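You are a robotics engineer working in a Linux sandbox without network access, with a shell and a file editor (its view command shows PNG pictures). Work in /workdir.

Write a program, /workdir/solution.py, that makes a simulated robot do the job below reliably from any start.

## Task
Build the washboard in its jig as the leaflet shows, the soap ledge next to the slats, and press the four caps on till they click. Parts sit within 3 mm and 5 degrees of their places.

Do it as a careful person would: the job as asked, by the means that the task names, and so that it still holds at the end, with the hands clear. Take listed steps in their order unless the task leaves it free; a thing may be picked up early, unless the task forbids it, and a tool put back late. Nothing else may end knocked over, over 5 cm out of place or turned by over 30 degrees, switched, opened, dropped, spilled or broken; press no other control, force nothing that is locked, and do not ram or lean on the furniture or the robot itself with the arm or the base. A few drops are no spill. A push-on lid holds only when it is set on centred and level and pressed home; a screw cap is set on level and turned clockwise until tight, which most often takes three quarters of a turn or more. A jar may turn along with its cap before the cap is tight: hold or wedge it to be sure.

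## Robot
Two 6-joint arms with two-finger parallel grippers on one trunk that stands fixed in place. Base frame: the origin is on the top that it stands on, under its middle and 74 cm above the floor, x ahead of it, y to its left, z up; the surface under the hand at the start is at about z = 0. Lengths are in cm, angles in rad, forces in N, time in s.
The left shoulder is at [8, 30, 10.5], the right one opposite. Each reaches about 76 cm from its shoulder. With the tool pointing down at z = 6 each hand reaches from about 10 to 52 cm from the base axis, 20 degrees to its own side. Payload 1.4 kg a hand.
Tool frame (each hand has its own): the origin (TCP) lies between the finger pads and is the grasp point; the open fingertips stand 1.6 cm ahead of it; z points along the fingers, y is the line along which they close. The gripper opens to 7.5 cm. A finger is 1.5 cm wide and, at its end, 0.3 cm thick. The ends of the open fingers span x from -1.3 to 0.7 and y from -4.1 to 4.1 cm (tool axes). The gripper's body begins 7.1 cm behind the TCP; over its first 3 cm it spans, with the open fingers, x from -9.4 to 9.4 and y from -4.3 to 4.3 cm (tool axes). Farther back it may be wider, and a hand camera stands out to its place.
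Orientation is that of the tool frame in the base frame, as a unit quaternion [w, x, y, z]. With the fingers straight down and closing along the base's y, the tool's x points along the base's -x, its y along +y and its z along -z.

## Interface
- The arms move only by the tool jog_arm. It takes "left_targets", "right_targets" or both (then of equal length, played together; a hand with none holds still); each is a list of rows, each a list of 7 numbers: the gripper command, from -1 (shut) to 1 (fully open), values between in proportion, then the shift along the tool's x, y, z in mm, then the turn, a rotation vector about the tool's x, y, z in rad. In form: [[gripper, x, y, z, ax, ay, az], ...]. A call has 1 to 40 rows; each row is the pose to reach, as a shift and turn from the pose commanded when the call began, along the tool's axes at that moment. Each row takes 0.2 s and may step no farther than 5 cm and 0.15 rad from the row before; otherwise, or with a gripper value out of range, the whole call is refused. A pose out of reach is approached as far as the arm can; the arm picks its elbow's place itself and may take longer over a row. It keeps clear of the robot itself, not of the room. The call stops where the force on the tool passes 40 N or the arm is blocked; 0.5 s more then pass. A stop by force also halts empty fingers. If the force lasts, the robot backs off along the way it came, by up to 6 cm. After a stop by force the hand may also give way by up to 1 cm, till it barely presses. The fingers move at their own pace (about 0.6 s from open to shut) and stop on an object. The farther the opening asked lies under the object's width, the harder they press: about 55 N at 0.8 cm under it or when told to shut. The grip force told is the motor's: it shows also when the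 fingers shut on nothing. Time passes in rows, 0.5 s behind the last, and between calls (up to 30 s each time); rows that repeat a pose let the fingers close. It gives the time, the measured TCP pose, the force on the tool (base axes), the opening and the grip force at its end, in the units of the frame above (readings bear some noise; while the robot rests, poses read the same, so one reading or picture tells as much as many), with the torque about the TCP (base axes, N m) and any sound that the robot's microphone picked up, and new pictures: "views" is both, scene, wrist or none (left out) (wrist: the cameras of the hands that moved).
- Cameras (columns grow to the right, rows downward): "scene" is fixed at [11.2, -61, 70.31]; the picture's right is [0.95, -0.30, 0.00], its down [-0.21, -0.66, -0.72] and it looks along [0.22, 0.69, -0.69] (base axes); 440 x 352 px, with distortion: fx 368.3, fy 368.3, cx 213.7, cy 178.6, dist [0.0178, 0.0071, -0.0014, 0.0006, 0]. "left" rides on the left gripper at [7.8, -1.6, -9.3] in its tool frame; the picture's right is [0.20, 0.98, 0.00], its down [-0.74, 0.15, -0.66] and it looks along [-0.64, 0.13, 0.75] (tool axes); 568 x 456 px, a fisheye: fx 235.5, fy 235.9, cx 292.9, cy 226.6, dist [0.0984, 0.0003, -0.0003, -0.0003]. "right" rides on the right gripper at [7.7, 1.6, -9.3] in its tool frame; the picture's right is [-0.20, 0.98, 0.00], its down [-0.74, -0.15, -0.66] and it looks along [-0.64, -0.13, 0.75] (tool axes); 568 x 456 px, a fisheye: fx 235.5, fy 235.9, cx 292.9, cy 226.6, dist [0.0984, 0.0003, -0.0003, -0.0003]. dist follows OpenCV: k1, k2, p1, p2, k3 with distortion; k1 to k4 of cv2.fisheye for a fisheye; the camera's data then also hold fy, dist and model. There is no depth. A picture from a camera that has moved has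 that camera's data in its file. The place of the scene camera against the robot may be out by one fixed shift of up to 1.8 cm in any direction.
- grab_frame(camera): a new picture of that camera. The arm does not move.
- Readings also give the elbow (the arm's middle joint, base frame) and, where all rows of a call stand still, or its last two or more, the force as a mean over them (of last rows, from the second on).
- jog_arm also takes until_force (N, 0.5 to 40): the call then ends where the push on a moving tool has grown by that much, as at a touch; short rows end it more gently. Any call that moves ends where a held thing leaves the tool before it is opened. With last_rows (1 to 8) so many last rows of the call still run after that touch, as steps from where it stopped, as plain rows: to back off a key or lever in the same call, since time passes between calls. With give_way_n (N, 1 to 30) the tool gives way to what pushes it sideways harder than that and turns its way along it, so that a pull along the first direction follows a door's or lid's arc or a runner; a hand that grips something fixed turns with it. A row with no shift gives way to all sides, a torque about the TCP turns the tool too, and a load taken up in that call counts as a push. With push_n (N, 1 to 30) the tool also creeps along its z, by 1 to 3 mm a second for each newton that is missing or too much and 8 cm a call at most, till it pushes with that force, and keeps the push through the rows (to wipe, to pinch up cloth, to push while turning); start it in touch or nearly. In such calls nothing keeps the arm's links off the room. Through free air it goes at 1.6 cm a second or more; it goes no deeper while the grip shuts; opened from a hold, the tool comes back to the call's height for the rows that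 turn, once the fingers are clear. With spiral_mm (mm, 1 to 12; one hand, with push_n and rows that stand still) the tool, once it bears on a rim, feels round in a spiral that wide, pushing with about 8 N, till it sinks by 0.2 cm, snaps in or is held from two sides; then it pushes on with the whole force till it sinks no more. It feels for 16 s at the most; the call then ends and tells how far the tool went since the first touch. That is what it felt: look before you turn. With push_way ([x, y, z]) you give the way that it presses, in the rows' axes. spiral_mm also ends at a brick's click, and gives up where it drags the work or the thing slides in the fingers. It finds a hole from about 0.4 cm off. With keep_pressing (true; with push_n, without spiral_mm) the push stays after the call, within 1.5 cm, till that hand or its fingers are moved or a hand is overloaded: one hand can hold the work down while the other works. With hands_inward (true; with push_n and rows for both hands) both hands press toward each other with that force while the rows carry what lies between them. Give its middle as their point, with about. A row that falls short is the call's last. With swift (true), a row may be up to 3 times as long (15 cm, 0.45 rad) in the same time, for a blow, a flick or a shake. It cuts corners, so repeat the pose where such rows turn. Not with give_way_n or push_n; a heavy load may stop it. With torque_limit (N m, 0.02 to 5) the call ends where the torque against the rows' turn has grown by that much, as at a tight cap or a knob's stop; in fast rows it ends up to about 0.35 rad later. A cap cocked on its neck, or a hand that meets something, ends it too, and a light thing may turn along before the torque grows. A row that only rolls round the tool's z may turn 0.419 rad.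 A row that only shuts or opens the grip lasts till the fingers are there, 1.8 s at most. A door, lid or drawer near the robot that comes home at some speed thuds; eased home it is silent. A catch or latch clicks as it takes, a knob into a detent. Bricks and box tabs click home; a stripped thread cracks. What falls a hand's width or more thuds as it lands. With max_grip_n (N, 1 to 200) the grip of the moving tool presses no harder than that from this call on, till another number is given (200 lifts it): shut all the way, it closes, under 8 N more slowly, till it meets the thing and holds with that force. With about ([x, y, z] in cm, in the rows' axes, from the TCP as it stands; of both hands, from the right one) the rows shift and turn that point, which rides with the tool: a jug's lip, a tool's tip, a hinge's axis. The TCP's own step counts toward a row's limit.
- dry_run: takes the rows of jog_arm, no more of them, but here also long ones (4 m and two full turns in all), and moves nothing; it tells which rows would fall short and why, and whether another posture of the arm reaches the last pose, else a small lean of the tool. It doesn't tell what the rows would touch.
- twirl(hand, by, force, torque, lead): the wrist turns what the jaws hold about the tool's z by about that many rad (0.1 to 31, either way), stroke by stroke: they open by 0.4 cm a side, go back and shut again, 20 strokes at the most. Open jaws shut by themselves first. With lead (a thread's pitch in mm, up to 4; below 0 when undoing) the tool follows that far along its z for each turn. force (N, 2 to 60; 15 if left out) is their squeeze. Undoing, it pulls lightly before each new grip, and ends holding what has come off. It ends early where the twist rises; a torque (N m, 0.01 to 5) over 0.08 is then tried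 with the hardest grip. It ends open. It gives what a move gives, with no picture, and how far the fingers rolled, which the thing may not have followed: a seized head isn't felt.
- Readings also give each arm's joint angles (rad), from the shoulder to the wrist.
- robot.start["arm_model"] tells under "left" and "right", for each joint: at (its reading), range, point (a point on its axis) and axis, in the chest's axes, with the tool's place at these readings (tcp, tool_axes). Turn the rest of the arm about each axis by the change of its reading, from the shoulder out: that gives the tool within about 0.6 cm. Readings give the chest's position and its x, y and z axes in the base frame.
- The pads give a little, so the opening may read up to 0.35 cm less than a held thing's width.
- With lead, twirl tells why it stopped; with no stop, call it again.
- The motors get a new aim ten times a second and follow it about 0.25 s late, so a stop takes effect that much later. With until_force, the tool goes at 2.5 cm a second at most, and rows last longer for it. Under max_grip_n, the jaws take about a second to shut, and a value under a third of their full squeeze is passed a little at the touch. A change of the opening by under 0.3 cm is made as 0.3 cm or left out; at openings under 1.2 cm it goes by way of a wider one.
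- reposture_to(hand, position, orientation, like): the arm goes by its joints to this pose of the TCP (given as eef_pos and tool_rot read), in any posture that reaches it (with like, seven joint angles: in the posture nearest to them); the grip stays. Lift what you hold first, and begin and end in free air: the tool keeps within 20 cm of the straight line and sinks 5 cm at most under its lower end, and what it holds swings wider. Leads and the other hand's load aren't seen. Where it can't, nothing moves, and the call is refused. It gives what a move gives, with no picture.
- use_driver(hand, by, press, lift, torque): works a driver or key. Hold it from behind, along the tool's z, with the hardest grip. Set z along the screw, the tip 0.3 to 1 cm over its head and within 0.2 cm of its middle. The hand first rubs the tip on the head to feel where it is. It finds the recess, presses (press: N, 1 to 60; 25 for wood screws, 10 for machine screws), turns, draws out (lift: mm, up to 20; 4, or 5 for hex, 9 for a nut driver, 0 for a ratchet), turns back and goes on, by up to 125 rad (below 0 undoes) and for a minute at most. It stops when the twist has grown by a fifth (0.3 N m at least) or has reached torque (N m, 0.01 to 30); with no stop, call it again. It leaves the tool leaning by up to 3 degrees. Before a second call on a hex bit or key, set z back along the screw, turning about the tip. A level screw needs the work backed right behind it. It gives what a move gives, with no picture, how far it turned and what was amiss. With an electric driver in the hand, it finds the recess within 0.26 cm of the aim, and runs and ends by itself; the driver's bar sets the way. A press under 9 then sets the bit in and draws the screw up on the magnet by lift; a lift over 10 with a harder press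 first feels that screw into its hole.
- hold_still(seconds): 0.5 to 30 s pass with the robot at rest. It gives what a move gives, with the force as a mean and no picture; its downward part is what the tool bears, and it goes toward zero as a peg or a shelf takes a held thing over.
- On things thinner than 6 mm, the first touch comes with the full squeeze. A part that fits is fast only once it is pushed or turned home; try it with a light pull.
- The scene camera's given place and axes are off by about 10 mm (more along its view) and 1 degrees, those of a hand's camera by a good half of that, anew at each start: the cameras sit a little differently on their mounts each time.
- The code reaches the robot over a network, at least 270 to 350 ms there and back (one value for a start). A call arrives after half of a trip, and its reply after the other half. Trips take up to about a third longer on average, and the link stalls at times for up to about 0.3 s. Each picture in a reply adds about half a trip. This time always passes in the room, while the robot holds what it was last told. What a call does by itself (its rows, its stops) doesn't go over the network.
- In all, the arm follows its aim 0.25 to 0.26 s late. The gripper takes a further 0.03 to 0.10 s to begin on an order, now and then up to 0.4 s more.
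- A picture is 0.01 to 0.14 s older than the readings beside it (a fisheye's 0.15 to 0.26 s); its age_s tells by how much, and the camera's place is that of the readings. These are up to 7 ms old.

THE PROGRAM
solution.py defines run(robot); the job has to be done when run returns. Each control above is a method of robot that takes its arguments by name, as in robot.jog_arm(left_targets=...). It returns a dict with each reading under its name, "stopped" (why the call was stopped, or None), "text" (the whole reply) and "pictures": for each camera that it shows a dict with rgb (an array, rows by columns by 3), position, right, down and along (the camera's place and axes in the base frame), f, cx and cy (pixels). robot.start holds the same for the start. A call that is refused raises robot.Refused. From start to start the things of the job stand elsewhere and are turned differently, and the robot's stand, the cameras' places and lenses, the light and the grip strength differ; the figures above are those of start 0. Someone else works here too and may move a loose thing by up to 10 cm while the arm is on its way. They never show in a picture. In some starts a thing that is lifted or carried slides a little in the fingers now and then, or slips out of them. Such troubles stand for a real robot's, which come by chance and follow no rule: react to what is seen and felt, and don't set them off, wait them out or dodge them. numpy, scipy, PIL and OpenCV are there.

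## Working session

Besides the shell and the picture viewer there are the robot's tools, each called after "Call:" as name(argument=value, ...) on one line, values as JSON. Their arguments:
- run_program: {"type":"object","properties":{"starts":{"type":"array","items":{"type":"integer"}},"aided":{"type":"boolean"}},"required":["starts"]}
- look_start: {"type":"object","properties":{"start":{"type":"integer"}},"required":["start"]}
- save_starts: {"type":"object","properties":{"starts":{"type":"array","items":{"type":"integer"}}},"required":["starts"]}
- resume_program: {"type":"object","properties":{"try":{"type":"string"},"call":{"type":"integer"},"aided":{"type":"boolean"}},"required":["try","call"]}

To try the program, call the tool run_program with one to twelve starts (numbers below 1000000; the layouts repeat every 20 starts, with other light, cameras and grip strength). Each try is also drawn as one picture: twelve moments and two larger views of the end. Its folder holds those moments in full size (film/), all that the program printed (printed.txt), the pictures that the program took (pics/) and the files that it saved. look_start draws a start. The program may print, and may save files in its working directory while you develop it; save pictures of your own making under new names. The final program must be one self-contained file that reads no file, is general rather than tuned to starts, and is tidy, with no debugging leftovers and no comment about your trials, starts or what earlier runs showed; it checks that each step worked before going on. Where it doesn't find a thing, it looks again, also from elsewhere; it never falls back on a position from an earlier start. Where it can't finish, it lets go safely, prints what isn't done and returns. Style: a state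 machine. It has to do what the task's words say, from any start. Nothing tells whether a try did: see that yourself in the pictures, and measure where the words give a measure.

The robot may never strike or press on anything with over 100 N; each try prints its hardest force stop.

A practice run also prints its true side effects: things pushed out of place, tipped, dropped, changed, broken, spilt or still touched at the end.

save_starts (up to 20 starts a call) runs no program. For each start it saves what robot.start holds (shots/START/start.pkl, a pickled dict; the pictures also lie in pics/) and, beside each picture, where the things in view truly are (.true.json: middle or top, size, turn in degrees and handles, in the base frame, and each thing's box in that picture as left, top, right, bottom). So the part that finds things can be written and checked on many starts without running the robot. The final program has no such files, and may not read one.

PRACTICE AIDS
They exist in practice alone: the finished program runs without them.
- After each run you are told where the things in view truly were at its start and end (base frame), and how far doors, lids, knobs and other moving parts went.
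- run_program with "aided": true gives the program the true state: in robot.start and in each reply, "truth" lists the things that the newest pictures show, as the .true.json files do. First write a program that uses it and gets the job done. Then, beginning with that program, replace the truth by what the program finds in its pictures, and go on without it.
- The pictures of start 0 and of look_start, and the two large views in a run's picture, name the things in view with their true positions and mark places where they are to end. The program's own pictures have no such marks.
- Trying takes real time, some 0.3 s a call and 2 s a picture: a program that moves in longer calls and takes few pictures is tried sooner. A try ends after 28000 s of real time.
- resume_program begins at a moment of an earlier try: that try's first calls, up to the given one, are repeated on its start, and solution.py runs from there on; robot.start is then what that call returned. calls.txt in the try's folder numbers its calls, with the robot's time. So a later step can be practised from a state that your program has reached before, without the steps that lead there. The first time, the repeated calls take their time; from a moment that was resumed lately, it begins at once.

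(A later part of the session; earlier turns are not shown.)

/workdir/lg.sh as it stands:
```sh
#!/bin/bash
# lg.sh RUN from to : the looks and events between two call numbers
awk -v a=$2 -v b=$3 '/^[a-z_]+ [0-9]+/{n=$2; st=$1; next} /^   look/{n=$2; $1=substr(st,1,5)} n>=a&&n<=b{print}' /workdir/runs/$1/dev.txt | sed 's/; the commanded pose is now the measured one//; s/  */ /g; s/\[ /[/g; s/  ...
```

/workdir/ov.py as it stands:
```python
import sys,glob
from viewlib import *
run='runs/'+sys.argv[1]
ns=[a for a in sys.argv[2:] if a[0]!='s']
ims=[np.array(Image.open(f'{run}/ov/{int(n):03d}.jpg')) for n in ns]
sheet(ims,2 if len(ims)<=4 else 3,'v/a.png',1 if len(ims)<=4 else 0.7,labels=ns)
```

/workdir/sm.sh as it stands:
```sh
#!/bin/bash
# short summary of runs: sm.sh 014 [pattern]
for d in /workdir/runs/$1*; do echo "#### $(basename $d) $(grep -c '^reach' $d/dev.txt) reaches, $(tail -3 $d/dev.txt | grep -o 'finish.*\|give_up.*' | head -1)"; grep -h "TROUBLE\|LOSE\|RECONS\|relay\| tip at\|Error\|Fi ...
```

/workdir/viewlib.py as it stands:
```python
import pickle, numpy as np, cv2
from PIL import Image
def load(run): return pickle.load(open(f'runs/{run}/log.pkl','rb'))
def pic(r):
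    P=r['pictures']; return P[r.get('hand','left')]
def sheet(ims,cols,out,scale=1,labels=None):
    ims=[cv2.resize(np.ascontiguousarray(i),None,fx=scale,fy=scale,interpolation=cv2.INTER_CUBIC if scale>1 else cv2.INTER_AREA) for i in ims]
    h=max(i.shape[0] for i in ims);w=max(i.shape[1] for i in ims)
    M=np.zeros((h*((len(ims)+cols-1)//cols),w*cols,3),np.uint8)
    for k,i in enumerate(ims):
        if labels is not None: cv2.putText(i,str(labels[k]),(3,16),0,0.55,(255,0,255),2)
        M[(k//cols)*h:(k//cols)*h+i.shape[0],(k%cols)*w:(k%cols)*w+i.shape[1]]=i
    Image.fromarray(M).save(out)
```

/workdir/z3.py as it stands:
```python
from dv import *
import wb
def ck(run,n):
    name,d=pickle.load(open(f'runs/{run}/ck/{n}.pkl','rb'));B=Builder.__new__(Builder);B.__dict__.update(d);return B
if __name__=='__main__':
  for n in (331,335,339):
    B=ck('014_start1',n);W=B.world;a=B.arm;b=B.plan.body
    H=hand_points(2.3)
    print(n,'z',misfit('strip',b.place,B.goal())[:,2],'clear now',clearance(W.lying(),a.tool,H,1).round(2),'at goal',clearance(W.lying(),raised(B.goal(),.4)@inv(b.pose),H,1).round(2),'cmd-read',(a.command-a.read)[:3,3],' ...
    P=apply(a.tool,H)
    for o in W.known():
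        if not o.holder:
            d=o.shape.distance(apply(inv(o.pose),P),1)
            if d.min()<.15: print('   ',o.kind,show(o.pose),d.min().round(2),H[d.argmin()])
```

Call:
run_program(starts=[57,77,97,61,59,79])

```text
start 57: the program ran to its end; ended at 1255 s after 434 calls; force stops 0; side effects: none; picture: runs/038_start57/film.png
truly, at the start (base frame, cm): notched stile middle [37.7, 31.9, 3.3], turned -99.0 degrees; cover strip middle [38.5, 37.0, 2.1], turned -99.0 degrees; notched stile middle [36.2, 21.6, 3.3], turned -99.0 degrees; cover strip middle [36.9, 26.7, 2.1], turned -99.0 degrees; ribbed slat middle [26.2, -20.0, 2.4], turned -90.0 degrees; ribbed slat middle [30.6, -20.0, 2.4], turned -90.0 degrees; ribbed slat middle [35.0, -20.0, 2.4], turned -90.0 degrees; ribbed slat middle [39.4, -20.0, 2.4], turned -90.0 degrees; ribbed slat middle [43.8, -20.0, 2.4], turned -90.0 degrees; name board middle [50.1, -20.0, 2.4], turned -90.0 degrees; stud cap middle [27.8, -32.8, 1.6], turned 90.0 degrees; stud cap middle [32.8, -32.8, 1.6], turned 90.0 degrees; stud cap middle [38.8, -31.8, 1.6], turned -148.0 degrees; stud cap middle [43.4, -37.7, 0.8], turned -93.0 degrees; stile board middle [37.3, 29.3, 0.8], turned -99.0 degrees; slat board middle [38.8, -23.0, 0.8], turned -90.0 degrees
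truly, at the end (base frame, cm): notched stile middle [38.5, -4.3, 3.5], turned -90.0 degrees; cover strip middle [39.8, -4.4, 3.9], turned -90.0 degrees; notched stile middle [38.5, 10.4, 3.5], turned -90.0 degrees; cover strip middle [39.7, 10.3, 3.9], turned -90.0 degrees; ribbed slat middle [30.8, 3.0, 3.4], turned -90.0 degrees; ribbed slat middle [33.8, 3.0, 3.4], turned -90.0 degrees; ribbed slat middle [42.8, 3.1, 3.4], turned -90.0 degrees; ribbed slat middle [39.8, 3.1, 3.4], turned -90.0 degrees; ribbed slat middle [36.8, 3.1, 3.4], turned -90.0 degrees; name board middle [47.3, 3.1, 3.4], turned -90.0 degrees; stud cap middle [51.3, 10.4, 5.1], turned 104.0 degrees; stud cap middle [51.3, -4.3, 5.1], turned 77.0 degrees; stud cap middle [28.1, 10.4, 5.1], turned -145.0 degrees; stud cap middle [28.1, -4.3, 5.1], turned 28.0 degrees; stile board middle [37.3, 29.3, 0.8], turned -99.0 degrees; slat board middle [38.8, -23.0, 0.8], turned -90.0 degrees

start 77: the program ran to its end; ended at 1279 s after 431 calls; force stops 0; side effects: none; picture: runs/038_start77/film.png
truly, at the start (base frame, cm): notched stile middle [37.7, 31.9, 3.3], turned -99.0 degrees; cover strip middle [38.5, 37.0, 2.1], turned -99.0 degrees; notched stile middle [36.2, 21.6, 3.3], turned -99.0 degrees; cover strip middle [36.9, 26.7, 2.1], turned -99.0 degrees; ribbed slat middle [26.2, -20.0, 2.4], turned -90.0 degrees; ribbed slat middle [30.6, -20.0, 2.4], turned -90.0 degrees; ribbed slat middle [35.0, -20.0, 2.4], turned -90.0 degrees; ribbed slat middle [39.4, -20.0, 2.4], turned -90.0 degrees; ribbed slat middle [43.8, -20.0, 2.4], turned -90.0 degrees; name board middle [50.1, -20.0, 2.4], turned -90.0 degrees; stud cap middle [27.8, -32.8, 1.6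], turned 90.0 degrees; stud cap middle [32.8, -32.8, 1.6], turned 90.0 degrees; stud cap middle [38.8, -31.8, 1.6], turned -148.0 degrees; stud cap middle [43.4, -37.7, 0.8], turned -93.0 degrees; stile board middle [37.3, 29.3, 0.8], turned -99.0 degrees; slat board middle [38.8, -23.0, 0.8], turned -90.0 degrees
truly, at the end (base frame, cm): notched stile middle [38.5, -4.3, 3.5], turned -90.0 degrees; cover strip middle [39.7, -4.4, 3.9], turned -90.0 degrees; notched stile middle [38.5, 10.3, 3.5], turned -90.0 degrees; cover strip middle [39.8, 10.2, 3.9], turned -90.0 degrees; ribbed slat middle [30.8, 3.0, 3.4], turned -90.0 degrees; ribbed slat middle [33.8, 3.0, 3.4], turned -90.0 degrees; ribbed slat middle [42.8, 3.0, 3.4], turned -90.0 degrees; ribbed slat middle [39.8, 2.9, 3.4], turned -90.0 degrees; ribbed slat middle [36.8, 3.0, 3.4], turned -90.0 degrees; name board middle [47.2, 3.0, 3.4], turned -90.0 degrees; stud cap middle [51.3, 10.3, 5.1], turned 89.0 degrees; stud cap middle [51.3, -4.3, 5.1], turned 90.0 degrees; stud cap middle [28.1, 10.3, 5.1], turned -149.0 degrees; stud cap middle [28.1, -4.3, 5.1], turned 26.0 degrees; stile board middle [37.3, 29.3, 0.8], turned -99.0 degrees; slat board middle [38.8, -23.0, 0.8], turned -90.0 degrees

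start 97: the program ran to its end; ended at 1245 s after 422 calls; force stops 0; side effects: none; picture: runs/038_start97/film.png
truly, at the start (base frame, cm): notched stile middle [37.7, 31.9, 3.3], turned -99.0 degrees; cover strip middle [38.5, 37.0, 2.1], turned -99.0 degrees; notched stile middle [36.2, 21.6, 3.3], turned -99.0 degrees; cover strip middle [36.9, 26.7, 2.1], turned -99.0 degrees; ribbed slat middle [26.2, -20.0, 2.4], turned -90.0 degrees; ribbed slat middle [30.6, -20.0, 2.4], turned -90.0 degrees; ribbed slat middle [35.0, -20.0, 2.4], turned -90.0 degrees; ribbed slat middle [39.4, -20.0, 2.4], turned -90.0 degrees; ribbed slat middle [43.8, -20.0, 2.4], turned -90.0 degrees; name board middle [50.1, -20.0, 2.4], turned -90.0 degrees; stud cap middle [27.8, -32.8, 1.6], turned 90.0 degrees; stud cap middle [32.8, -32.8, 1.6], turned 90.0 degrees; stud cap middle [38.8, -31.8, 1.6], turned -148.0 degrees; stud cap middle [43.4, -37.7, 0.8], turned -93.0 degrees; stile board middle [37.3, 29.3, 0.8], turned -99.0 degrees; slat board middle [38.8, -23.0, 0.8], turned -90.0 degrees
truly, at the end (base frame, cm): notched stile middle [38.5, -4.3, 3.5], turned -90.0 degrees; cover strip middle [39.7, -4.4, 3.9], turned -90.0 degrees; notched stile middle [38.6, 10.3, 3.5], turned -90.0 degrees; cover strip middle [39.8, 10.3, 3.9], turned -90.0 degrees; ribbed slat middle [30.8, 3.0, 3.4], turned -90.0 degrees; ribbed slat middle [33.8, 3.0, 3.4], turned -90.0 degrees; ribbed slat middle [42.8, 3.0, 3.4], turned -90.0 degrees; ribbed slat middle [39.8, 3.0, 3.4], turned -90.0 degrees; ribbed slat middle [36.8, 3.0, 3.4], turned -90.0 degrees; name board middle [47.2, 3.0, 3.4], turned -90.0 degrees; stud cap middle [51.4, 10.3, 5.1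], turned 90.0 degrees; stud cap middle [51.3, -4.3, 5.1], turned 78.0 degrees; stud cap middle [28.2, 10.3, 5.1], turned -147.0 degrees; stud cap middle [28.1, -4.3, 5.1], turned 29.0 degrees; stile board middle [37.3, 29.3, 0.8], turned -99.0 degrees; slat board middle [38.8, -23.0, 0.8], turned -90.0 degrees

start 61: the program ran to its end; ended at 1209 s after 413 calls; force stops 0; side effects: none; picture: runs/038_start61/film.png
truly, at the start (base frame, cm): notched stile middle [36.2, 20.9, 3.3], turned -93.0 degrees; cover strip middle [36.5, 26.0, 2.1], turned -93.0 degrees; notched stile middle [35.6, 10.5, 3.3], turned -93.0 degrees; cover strip middle [35.9, 15.7, 2.1], turned -93.0 degrees; ribbed slat middle [25.5, -28.9, 2.4], turned -93.0 degrees; ribbed slat middle [29.9, -29.1, 2.4], turned -93.0 degrees; ribbed slat middle [34.3, -29.4, 2.4], turned -93.0 degrees; ribbed slat middle [38.7, -29.6, 2.4], turned -93.0 degrees; ribbed slat middle [43.1, -29.8, 2.4], turned -93.0 degrees; name board middle [49.4, -30.2, 2.4], turned -93.0 degrees; stud cap middle [26.5, -41.8, 1.6], turned 87.0 degrees; stud cap middle [31.5, -42.0, 1.6], turned 87.0 degrees; stud cap middle [35.5, -41.2, 1.6], turned -38.0 degrees; stud cap middle [44.3, -49.6, 0.9], turned 143.0 degrees; stile board middle [36.1, 18.3, 0.8], turned -93.0 degrees; teal t-shirt middle [32.2, -69.9, 3.5], its own corners (two of the hem, then the upper outer ends) [[34.7, -75.9, 0.1], [29.9, -70.8, 0.1], [33.3, -59.3, 0.1], [36.1, -67.5, 0.1]], the middle of its top edge [34.3, -68.3, 7.7], 17% lying open
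truly, at the end (base frame, cm): notched stile middle [38.5, 0.3, 3.5], turned -90.0 degrees; cover strip middle [39.7, 0.3, 3.9], turned -90.0 degrees; notched stile middle [38.5, -14.3, 3.5], turned -90.0 degrees; cover strip middle [39.7, -14.3, 3.9], turned -90.0 degrees; ribbed slat middle [30.8, -6.9, 3.4], turned -90.0 degrees; ribbed slat middle [33.8, -6.9, 3.4], turned -90.0 degrees; ribbed slat middle [39.8, -6.9, 3.4], turned -90.0 degrees; ribbed slat middle [42.8, -6.9, 3.4], turned -90.0 degrees; ribbed slat middle [36.8, -6.9, 3.4], turned -90.0 degrees; name board middle [47.2, -7.0, 3.4], turned -90.0 degrees; stud cap middle [51.3, -14.3, 5.1], turned 86.0 degrees; stud cap middle [28.1, 0.3, 5.1], turned 85.0 degrees; stud cap middle [51.3, 0.3, 5.1], turned -26.0 degrees; stud cap middle [28.1, -14.3, 5.1], turned 85.0 degrees; slat board middle [38.0, -32.3, 0.8], turned -93.0 degrees; stile board middle [36.1, 18.3, 0.8], turned -93.0 degrees

start 59: the program ran to its end; ended at 1325 s after 450 calls; force stops 0; side effects: none; picture: runs/038_start59/film.png
truly, at the start (base frame, cm): notched stile middle [36.1, 28.1, 3.3], turned -83.0 degrees; cover strip middle [35.5, 33.2, 2.1], turned -83.0 degrees; notched stile middle [37.4, 17.7, 3.3], turned -83.0 degrees; cover strip middle [36.8, 22.9, 2.1], turned -83.0 degrees; ribbed slat middle [26.2, -25.0, 2.4], turned -90.0 degrees; ribbed slat middle [30.6, -25.0, 2.4], turned -90.0 degrees; ribbed slat middle [35.0, -25.0, 2.4], turned -90.0 degrees; ribbed slat middle [39.4, -25.0, 2.4], turned -90.0 degrees; ribbed slat middle [43.8, -25.0, 2.4], turned -90.0 degrees; name board middle [50.1, -25.0, 2.4], turned -90.0 degrees; stud cap middle [27.8, -37.8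, 1.6], turned 90.0 degrees; stud cap middle [32.8, -37.8, 1.6], turned 90.0 degrees; stud cap middle [37.8, -37.8, 1.6], turned 90.0 degrees; stud cap middle [47.2, -40.8, 0.9], turned -10.0 degrees; slat board middle [38.8, -28.0, 0.8], turned -90.0 degrees; stile board middle [36.4, 25.5, 0.8], turned -83.0 degrees
truly, at the end (base frame, cm): notched stile middle [38.5, 5.3, 3.5], turned -90.0 degrees; cover strip middle [39.8, 5.3, 3.9], turned -90.0 degrees; notched stile middle [38.5, -9.3, 3.5], turned -90.0 degrees; cover strip middle [39.7, -9.3, 3.9], turned -90.0 degrees; ribbed slat middle [33.8, -2.0, 3.4], turned -90.0 degrees; ribbed slat middle [30.8, -2.0, 3.4], turned -90.0 degrees; ribbed slat middle [42.8, -2.0, 3.4], turned -90.0 degrees; ribbed slat middle [39.8, -2.0, 3.4], turned -90.0 degrees; ribbed slat middle [36.8, -2.0, 3.4], turned -90.0 degrees; name board middle [47.3, -2.0, 3.4], turned -90.0 degrees; stud cap middle [51.3, 5.3, 5.1], turned 87.0 degrees; stud cap middle [51.3, -9.3, 5.1], turned 88.0 degrees; stud cap middle [28.1, 5.3, 5.1], turned 89.0 degrees; stud cap middle [28.1, -9.3, 5.1], turned 118.0 degrees; slat board middle [38.8, -28.0, 0.8], turned -90.0 degrees; stile board middle [36.4, 25.5, 0.8], turned -83.0 degrees

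start 79: the program ran to its end; ended at 1488 s after 488 calls; force stops 0; side effects: none; picture: runs/038_start79/film.png
truly, at the start (base frame, cm): notched stile middle [36.1, 28.1, 3.3], turned -83.0 degrees; cover strip middle [35.5, 33.2, 2.1], turned -83.0 degrees; notched stile middle [37.4, 17.7, 3.3], turned -83.0 degrees; cover strip middle [36.8, 22.9, 2.1], turned -83.0 degrees; ribbed slat middle [26.2, -25.0, 2.4], turned -90.0 degrees; ribbed slat middle [30.6, -25.0, 2.4], turned -90.0 degrees; ribbed slat middle [35.0, -25.0, 2.4], turned -90.0 degrees; ribbed slat middle [39.4, -25.0, 2.4], turned -90.0 degrees; ribbed slat middle [43.8, -25.0, 2.4], turned -90.0 degrees; name board middle [50.1, -25.0, 2.4], turned -90.0 degrees; stud cap middle [27.8, -37.8, 1.6], turned 90.0 degrees; stud cap middle [32.8, -37.8, 1.6], turned 90.0 degrees; stud cap middle [37.8, -37.8, 1.6], turned 90.0 degrees; stud cap middle [47.2, -40.8, 0.9], turned -10.0 degrees; slat board middle [38.8, -28.0, 0.8], turned -90.0 degrees; stile board middle [36.4, 25.5, 0.8], turned -83.0 degrees
truly, at the end (base frame, cm): notched stile middle [38.6, 5.3, 3.5], turned -90.0 degrees; cover strip middle [39.8, 5.3, 3.9], turned -90.0 degrees; notched stile middle [38.6, -9.3, 3.5], turned -90.0 degrees; cover strip middle [39.8, -9.3, 3.9], turned -90.0 degrees; ribbed slat middle [30.9, -2.0, 3.4], turned -90.0 degrees; ribbed slat middle [33.9, -2.0, 3.4], turned -90.0 degrees; ribbed slat middle [42.9, -2.0, 3.4], turned -90.0 degrees; ribbed slat middle [39.9, -2.0, 3.4], turned -90.0 degrees; ribbed slat middle [36.9, -2.0, 3.4], turned -90.0 degrees; name board middle [47.3, -2.0, 3.4], turned -90.0 degrees; stud cap middle [51.4, 5.3,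 5.1], turned 89.0 degrees; stud cap middle [51.4, -9.3, 5.1], turned 89.0 degrees; stud cap middle [28.2, 5.3, 5.1], turned 90.0 degrees; stud cap middle [28.2, -9.3, 5.1], turned 106.0 degrees; slat board middle [38.8, -28.0, 0.8], turned -90.0 degrees; stile board middle [36.4, 25.5, 0.8], turned -83.0 degrees
```

```bash
cd /workdir; W=140 ./sm.sh 038 30
```

```text
#### 038_start57 17 reaches, finish 433 cpu 163
1 == the far left cap right relay at [ 26.7 -32.5 1.5 -0. -0. -133.9] cost 1.0 grip [ -0.1 0.1 1.2 -0. 0. 120. ] t 721.0
1 == the near right cap right tip at [ 42.4 -37.3 0.7 180. -0.1 1. ] cost 2.9 grip [ -0.7 0.2 -1.1 -179.9 39.9 -14. ] t 1050.1
1 LOSE cap [ 29. -20.9 1.8 126.3 72.8 35.1] n41 s0.65
1 == the near right cap right tip at [ 28.9 -20.6 1.7 -0.7 89.9 -93.1] cost 1.0 grip [ -1.2 -0. 0.6 -0. 59.9 -180. ] t 1117.8
1 LOSE cap [ 29. -21.9 1.9 0. 29.8 -89.8] n35 s0.82
1 TROUBLE The washboard is built.
#### 038_start59 19 reaches, finish 449 cpu 185
1 TROUBLE the left stile, carry: stopped in row 15 (left hand): the held thing left the tool
1 LOSE stile [38.1 9.5 5.9 -0.1 0.2 0.1] n339 s0.69
1 == the left stile left tip at [37. 12.1 1.1 89.7 0.1 1.7] cost 0.6 grip [ 7.6 1.7 0.3 -90. -0. 8. ] t 182.4
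1 LOSE stile [35. 16.8 2.3 46.5 -0.5 2.7] n247 s0.57
1 TROUBLE slat 4, carry: stopped in row 6 (right hand): the held thing left the tool
1 LOSE slat [ 30.2 -25.5 2.7 -0.4 -0.1 -90.9] n156 s0.71
1 == the far left cap right relay at [ 27.3 -38.2 1.5 0. 0. -0.4] cost 0.9 grip [ 0.1 -0.1 1.2 0. -0. -45. ] t 878.0
1 == the near right cap right tip at [ 46.8 -41.5 0.8 8.6 89.8 -84.6] cost 4.3 grip [ -1.2 0. 0.4 0. -74.8 -0. ] t 1167.5
1 LOSE cap [ 32.7 -22.1 1.8 0.5 29.8 90.2] n50 s0.34
1 TROUBLE The washboard is built.
#### 038_start61 16 reaches, finish 412 cpu 161
1 RECONSIDER name board [ 48.4 -30.6 1.6 2.3 -0. -93.2] n305 s0.73
1 == the right strip left relay at [35.1 15.3 1.6 0.7 -0. -4.3] cost 0.5 grip [-4.1 -0. 1.9 0. -8. -0. ] t 600.0
1 == the near right cap right tip at [ 43.2 -50.1 0.8 16.1 89.6 73.9] cost 1.2 grip [ -1.1 0. 0.6 0. -64.6 -0.1] t 1075.0
1 LOSE cap [ 36. -26. 1.9 -0. 29.5 59.7] n17 s0.64
1 TROUBLE The washboard is built.
#### 038_start77 17 reaches, finish 430 cpu 166
1 == the far left cap right relay at [ 27.1 -33. 1.5 0. -0. -0.1] cost 0.9 grip [0.1 0. 1.2 0. 0. 0. ] t 748.0
1 == the near right cap right tip at [ 42.8 -37.8 0.7 -180. -0.1 -0. ] cost 3.2 grip [ -0.7 0.2 -1.1 -180. 39.9 -15. ] t 1
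1 LOSE cap [ 28.9 -21.2 1.8 124.4 72.2 33.1] n41 s0.66
1 == the near right cap right tip at [ 28.8 -20.9 1.7 -1.6 89.9 -92.7] cost 1.0 grip [ -1.2 -0. 0.6 -0. 59.9 -180. ] t 1137.2
1 LOSE cap [ 28.8 -22.3 1.8 -0.3 29.5 -90. ] n35 s0.76
1 TROUBLE The washboard is built.
#### 038_start79 17 reaches, finish 487 cpu 183
1 TROUBLE the right stile, lower: the part does not go in
1 == the far left cap right relay at [ 27.6 -38.1 1.5 -0. 0. 0.1] cost 0.9 grip [ 0.1 -0.1 1.2 0. -0. -45. ] t 1004.7
1 == the near right cap right tip at [ 47.1 -41.3 0.9 -0.3 89.8 -92.3] cost 4.6 grip [ -1.2 -0. 0.4 -0. -74.8 0. ] t 1326.5
1 LOSE cap [ 33.2 -22.1 2. 0.2 28.2 89.8] n41 s0.43
1 TROUBLE The washboard is built.
#### 038_start97 17 reaches, finish 421 cpu 162
1 == the far left cap right relay at [ 27. -32.5 1.5 -0. 0. 0.1] cost 0.9 grip [ 0.1 -0. 1.2 0. 0. -30. ] t 739.2
1 == the near right cap right tip at [ 42.6 -37.3 0.7 -180. -0.1 -1.8] cost 3.1 grip [ -0.7 0.2 -1.1 -180. 39.9 -16.8] t 1
1 LOSE cap [ 29. -21.1 2. 121.8 70.3 30.5] n54 s0.68
1 == the near right cap right tip at [ 28.8 -20.5 1.7 2. 89.9 -86. ] cost 1.0 grip [ -1.1 0. 0.7 0. 54.9 180. ] t 1101.8
1 LOSE cap [ 28.9 -22.2 1.8 -0.2 29.8 -90.1] n33 s0.71
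1 TROUBLE The washboard is built.
```

```bash
cd /workdir; W=125 ./lg.sh 038_start79 10 75
```

```text
surve 10 r
surve 14 r
 found slat board [38.6 -28.4 -0. -0. 0. -.6] n430 s.55
 found slat [34.9 -25.4 1.4 .9 .7 -90.6] n114 s.83
 found name board [49.9 -25.5 1.7 .1 -0. -90.8] n141 s.76
 found slat [39.2 -25.4 1.6 .6 -0. -90.6] n155 s.65
 found slat [43.6 -25.4 1.6 .4 -.1 -90.6] n155 s.64
 found cap [37.5 -38.2 1.5 0. -0. -.5] n27 s.80
 found cap [32.5 -38.1 1.5 -0. -0. -.3] n30 s.76
 found cap [27.4 -38.1 1.5 -0. 0. .2] n27 s.81
 found cap [46.9 -41.1 1. 5.9 90. -86.] n23 s.72
find 19 l
 found stile [36.6 27.8 1.7 -.1 0. 6.3] n351 s.74
 found strip [36. 33.2 1.2 4.8 -2.1 5.8] n193 s.86
find 24 r
 found slat [30.3 -25.3 1.5 -3.4 -.3 -90.6] n138 s.84
 found slat [25.9 -25.3 1.4 -3.1 .2 -91.] n163 s.68
== the right stile left seat at [37.7 17.4 1.7 -1.4 -0. 6.3] cost 1.2 grip [-6.5 -0. 2. -0. -16. 0.] t 81.0
exami 28 l stile n368 s.71 off [.65 -.17 4.05 -1.24 -.78 .11] j403 s.54
reach 30 l stile n332 s.67 off [.57 .11 1.97 -.48 -.1 .15] j432 s.53
reach 32 l stile n360 s.61 off [.1 -.01 -.07 -.1 -.05 .02] j407 s.53
carry 35 l stile n349 s.61 off [-1.43 27.2 .95 .41 .73 6.76] G [-.12 -.01 .07 -.15 .01 -.04] j429 s.53
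carry 37 l stile n354 s.57 off [-0. .17 1.52 .92 .53 -.07] G [-.12 -.01 .07 -.15 .01 -.04] j649 s.61
align 39 l stile n351 s.60 off [-.18 -.1 1.16 .12 1.13 -.24] G [-.14 -.02 -0. -.18 .8 -.11] j621 s.57
align 41 l stile n341 s.59 off [.05 -.06 1.18 .07 .11 -.17] G [-.14 -.02 -0. -.18 .8 -.11] j624 s.57
lower 44 l stile n351 s.56 off [.22 -.13 .46 -.5 1.27 -.15] G [-.14 -.01 -.22 -.05 2.66 -.11] j627 s.57
align 46 l stile n351 s.56 off [.06 .07 1.23 .11 .13 -.32] G [-.14 -.01 -.22 -.05 2.66 -.11] j642 s.57
lower 49 l stile n342 s.56 off [.1 -.14 .47 -.52 1.31 -.12] G [-.17 -.01 -.42 -.09 4.41 -.08] j627 s.57
align 51 l stile n332 s.58 off [-.1 -.02 1.08 .22 .06 -.18] G [-.17 -.01 -.42 -.09 4.41 -.08] j637 s.56
lower 54 l stile n335 s.57 off [.17 -.1 .49 -.8 1.32 -.1] G [-.21 -.01 -.63 -.12 6.28 -.1] j619 s.55
align 56 l stile n330 s.58 off [.12 .09 1. .34 .42 .08] G [-.21 -.01 -.63 -.12 6.28 -.1] j642 s.56
lower 59 l stile n329 s.58 off [.07 -.08 .48 -.41 1.38 -.06] G [-.24 -.01 -.81 -.07 7.9 -.13] j614 s.53
align 61 l stile n328 s.59 off [-.08 .08 1.11 .13 .26 .05] G [-.24 -.01 -.81 -.07 7.9 -.13] j643 s.50
 WEAK j643 s.50
lower 64 l stile n300 s.57 off [.12 -.09 .5 -.22 1.37 .09] G [-.3 -.01 -1. -.06 9.68 -.15] j614 s.50
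align 66 l stile n291 s.58 off [-.06 -.18 1.49 .05 -.05 -.03] G [-.3 -.01 -1. -.06 9.68 -.15] j620 s.51
align 68 l stile n293 s.58 off [.15 -.13 1.59 -.34 -.25 -.03] G [-.3 -.01 -1. -.06 9.68 -.15] j610 s.49
 WEAK j610 s.49
lower 71 l stile n261 s.63 off [.07 -.04 .47 -.48 1.47 -.08] G [-.37 -.01 -1.23 .08 11.73 -.14] j585 s.51
 TROUBLE the right stile, lower: the part does not go in
carry 73 l stile n275 s.58 off [.25 -9.56 1.62 -.13 1.73 -.19] G [-.37 -.01 -1.23 .08 11.73 -.14] j636 s.50
 WEAK j636 s.50
carry 75 l stile n273 s.62 off [-.25 .12 1.64 .02 .13 -.17] G [-.37 -.01 -1.23 .08 11.73 -.14] j783 s.54
```

```bash
cd /workdir; python ov.py 038_start79 41 49; W=125 ./lg.sh 038_start79 76 105
```

```text
align 77 l stile n279 s.61 off [-.23 .06 .63 .07 .3 -.4] G [-.37 -.01 -1.23 .08 11.73 -.14] j777 s.58
align 79 l stile n278 s.61 off [.02 .01 .66 -.02 .08 -.09] G [-.37 -.01 -1.23 .08 11.73 -.14] j777 s.57
lower 81 l stile n270 s.61 off [.04 -.28 .09 -.41 -.27 -.06] G [-.37 -.01 -1.23 .08 11.73 -.14] j799 s.59
check 85 l stile n341 s.63 off [-.07 -.31 .23 -.92 .28 .05] j649 s.64
== the right stile right seat at [37.9 -.3 2. -.9 .3 -.8] cost .8 grip [-6.3 -0. 1.9 -0. -8. 0.] t 290.3
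exami 88 r stile n415 s.68 off [.58 .55 3.76 -.89 -.15 -.13] j530 s.72
reach 90 r stile n447 s.65 off [.09 -.01 1.76 -.29 -.21 .29] j721 s.58
reach 92 r stile n431 s.67 off [.17 .15 -.05 -.08 .02 -.1] j509 s.66
reach 94 r stile n439 s.66 off [-.27 .01 -.04 -.21 -.42 0.] j780 s.56
carry 97 r stile n375 s.63 off [-.66 9.25 1.19 -.86 .19 .13] G [.28 .02 .12 .02 -.39 .1] j759 s.58
carry 99 r stile n374 s.61 off [-.28 -.08 2.29 .01 .36 -.01] G [.28 .02 .12 .02 -.39 .1] j309 s.78
align 101 r stile n377 s.63 off [.05 .06 1.42 .18 -.19 -.08] G [.28 .02 .12 .02 -.39 .1] j366 s.78
lower 104 r stile n339 s.64 off [.01 .02 .09 -.06 -.11 -.03] G [.28 .02 .12 .02 -.39 .1] j319 s.77
```

View /workdir/v/a.png

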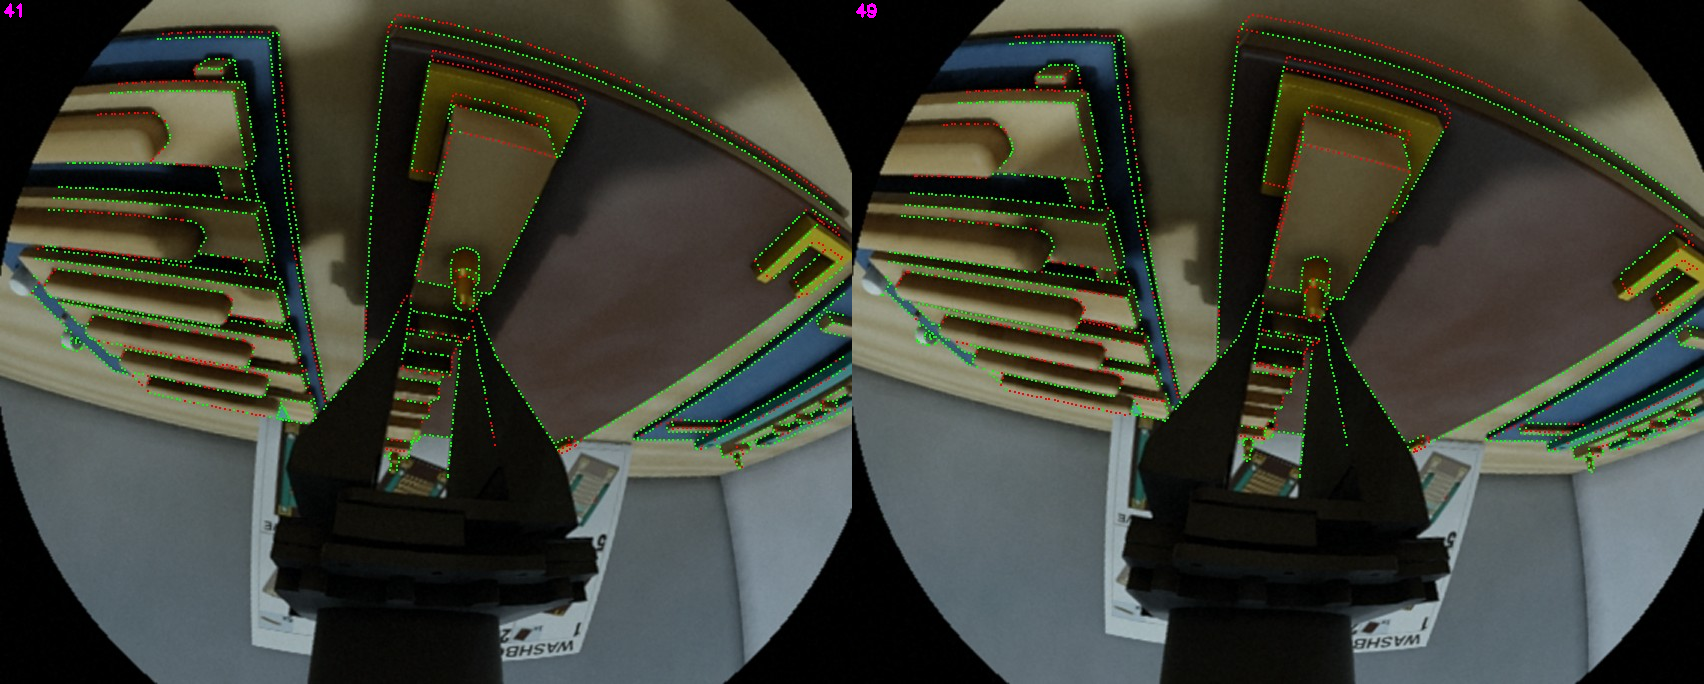

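```bash
cd /workdir; W=125 ./lg.sh 038_start79 0 10; ls runs/038_start79/ov | head -6; python ov.py 038_start79 $(ls runs/038_start79/ov | head -4 | sed 's/.jpg//')
```

```text
find 3 l
 found jig [38.3 -2.3 -0. 0. 0. -1.2] n484 s.78
surve 5 l
 found stile board [36.7 25.1 -0. 0. -0. 6.] n350 s.66
 found strip [37. 22.5 1.6 0. .3 6.] n185 s.85
 found stile [37.5 17.3 1.6 -2.4 -0. 6.1] n265 s.73
surve 10 r
003.jpg
005.jpg
010.jpg
014.jpg
019.jpg
024.jpg
```

View /workdir/v/a.png

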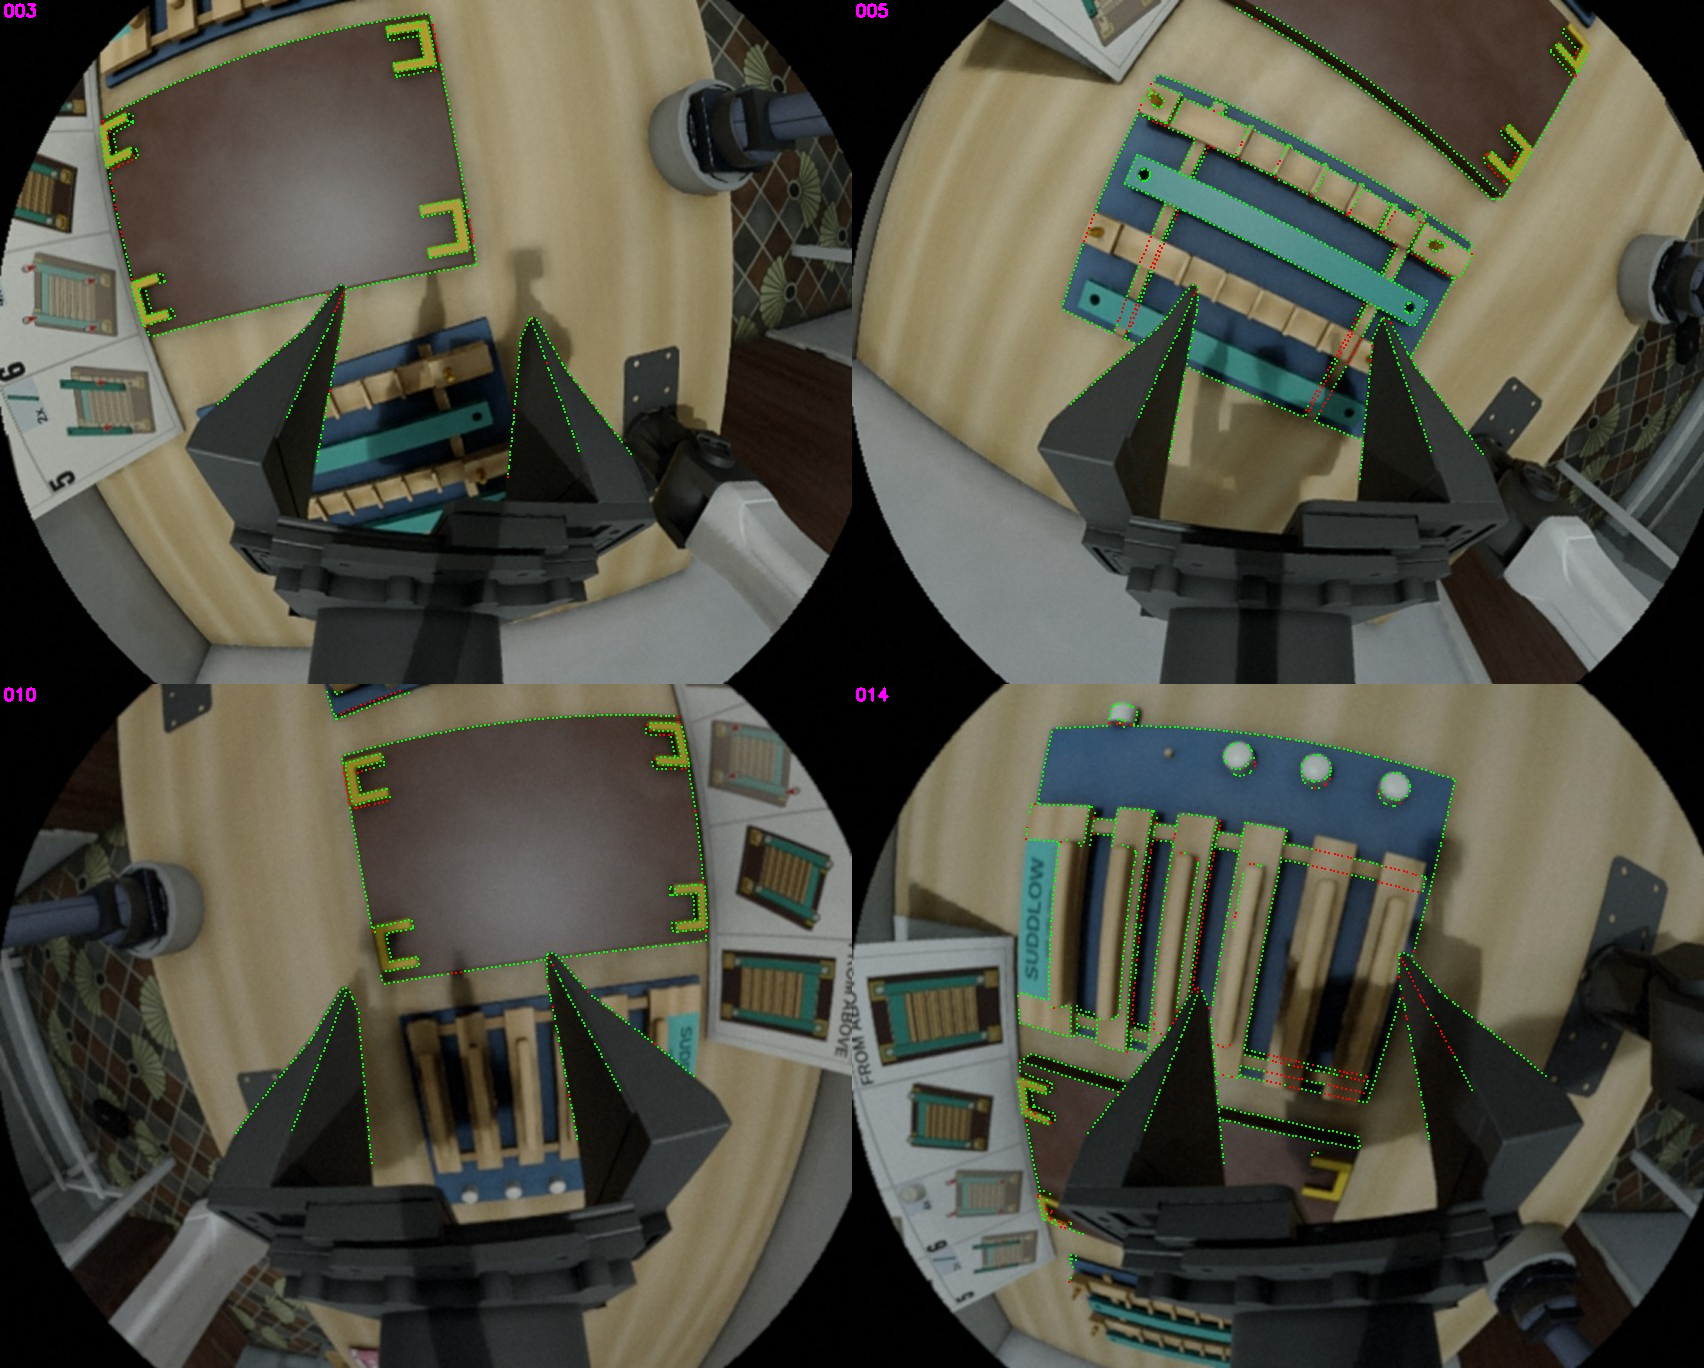

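```bash
cd /workdir; python ov.py 038_start79 19 28 32 37
```

```text
(no output)
```

View /workdir/v/a.png

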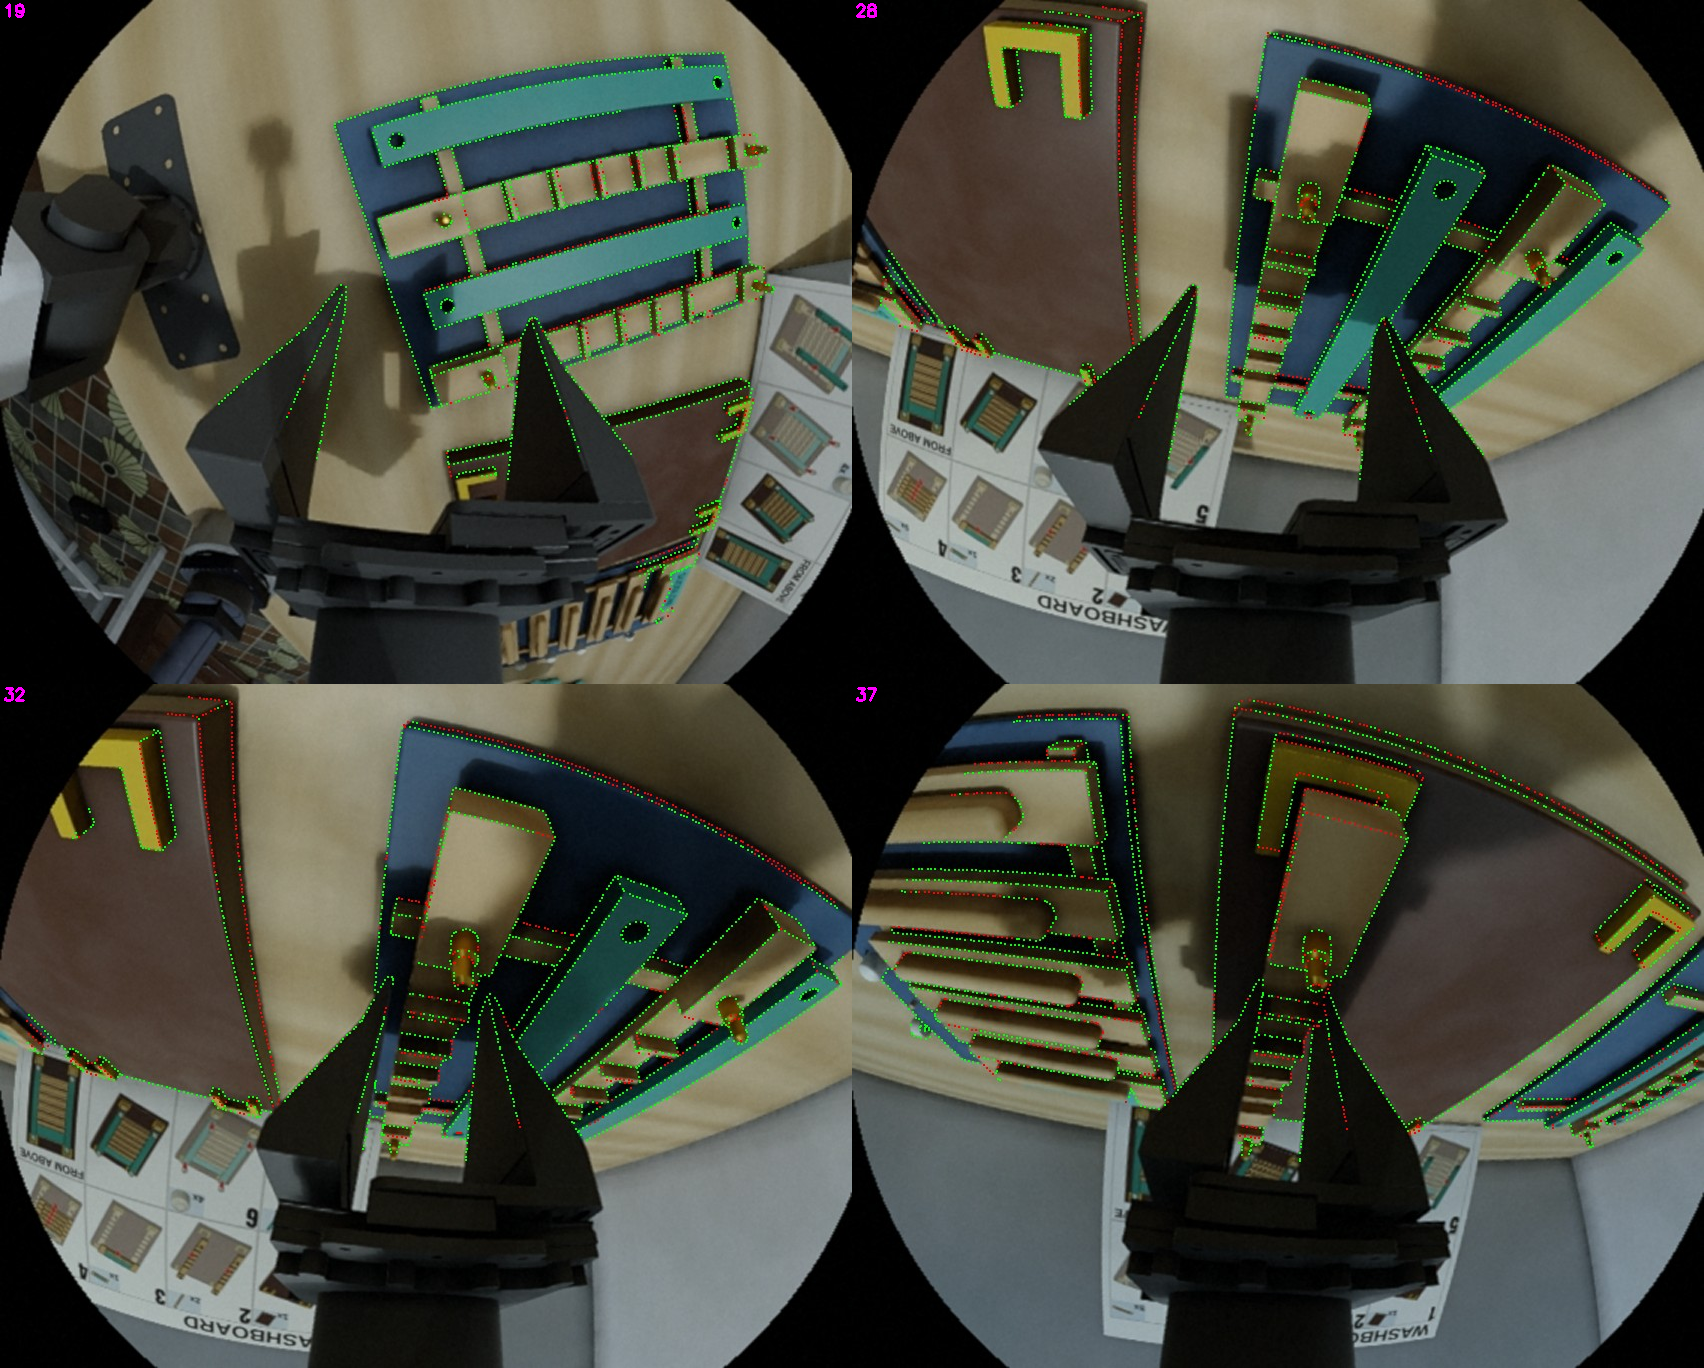

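```bash
cd /workdir; cat rp.py | head -50; sed -n 80,120p dev.py | cut -c1-200
```

```text
"""replay helpers: view(run,n) gives the builder and the view of look n, with the world as it was before the search"""
import sys,glob,os
from z3 import *
class R1:
    def __init__(s,r): s.r=r
    def grab_frame(s,camera): return s.r
LOGS={}
def at(run,n):
    if run not in LOGS: LOGS[run]=pickle.load(open(f'runs/{run}/log.pkl','rb'))
    L=LOGS[run];cks=sorted(int(os.path.basename(f)[:-4]) for f in glob.glob(f'runs/{run}/ck/*.pkl'));off=cks[0]
    c=max(c for c in cks if c<n);B=ck(run,c)
    for b in B.world.bodies: b.shape=SHAPES[b.kind];b.__dict__.setdefault('handled',bool(b.holder))
    for m in range(c+1,n):
        if L[m-off][0]!='grab_frame':
            for a in B.world.arms: a.take(L[m-off][2])
    name,kw,r=L[n-off];arm=B.world.arms[kw['camera']=='right'];arm.robot=R1(r)
    return B,B.world.look(arm)
def line(f): return '%s %s news %d s%.2f m%.1f all %d s%.2f m%.1f paints %.2f'%(f.kind,show(f.pose).round(1),f.news.size,f.news.support,f.news.merit,f.match.size,f.match.support,f.match.merit,f.paints)+(' cover %d s%.2f'%(f.covered.size,f.covered.support) if hasattr(f,'covered') else '')
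if __name__=='__main__':
    B,view=at(sys.argv[1],int(sys.argv[2]));W=B.world
    for b in {b.kind:b for b in W.missing()[::-1]}.values():
        for s in sightings(W,view,b):
            t=time.time();fits=trials(W,view,b,[s]);print('sight',b.kind,np.round(s[0],1),round(s[1]*57.3),'%.1fs'%(time.time()-t))
            for f in sorted(fits,key=lambda f:-f.news.merit)[:3]: print('   ',line(f))
    CUR.B,CUR.R=B,R;os.makedirs('ck',exist_ok=True)
    try:
        while state:
            CUR.state=state.__name__
            pickle.dump((CUR.state,B.__dict__),open('ck/%d.pkl'%R.n,'wb'))
            if CUR.state=='examine':
                p=B.plan;say('==',B.step.name,p.arm.name,p.purpose,'at',show(p.body.pose).round(1),'cost %.1f'%p.cost,'grip',show(p.grip@inv(DOWN)).round(1),'t',R.t)
            say(CUR.state,R.n,'cpu %.0f'%time.process_time() if CUR.state in('reach','finish','choose') else '')
            if stop and stop(B,CUR.state): break
            state=B.advance(state) if hasattr(B,'advance') else state()
    except Exception: say(traceback.format_exc());print(traceback.format_exc()[-600:])
    finally: pickle.dump(R.log,open('log.pkl','wb'))
    return B
```

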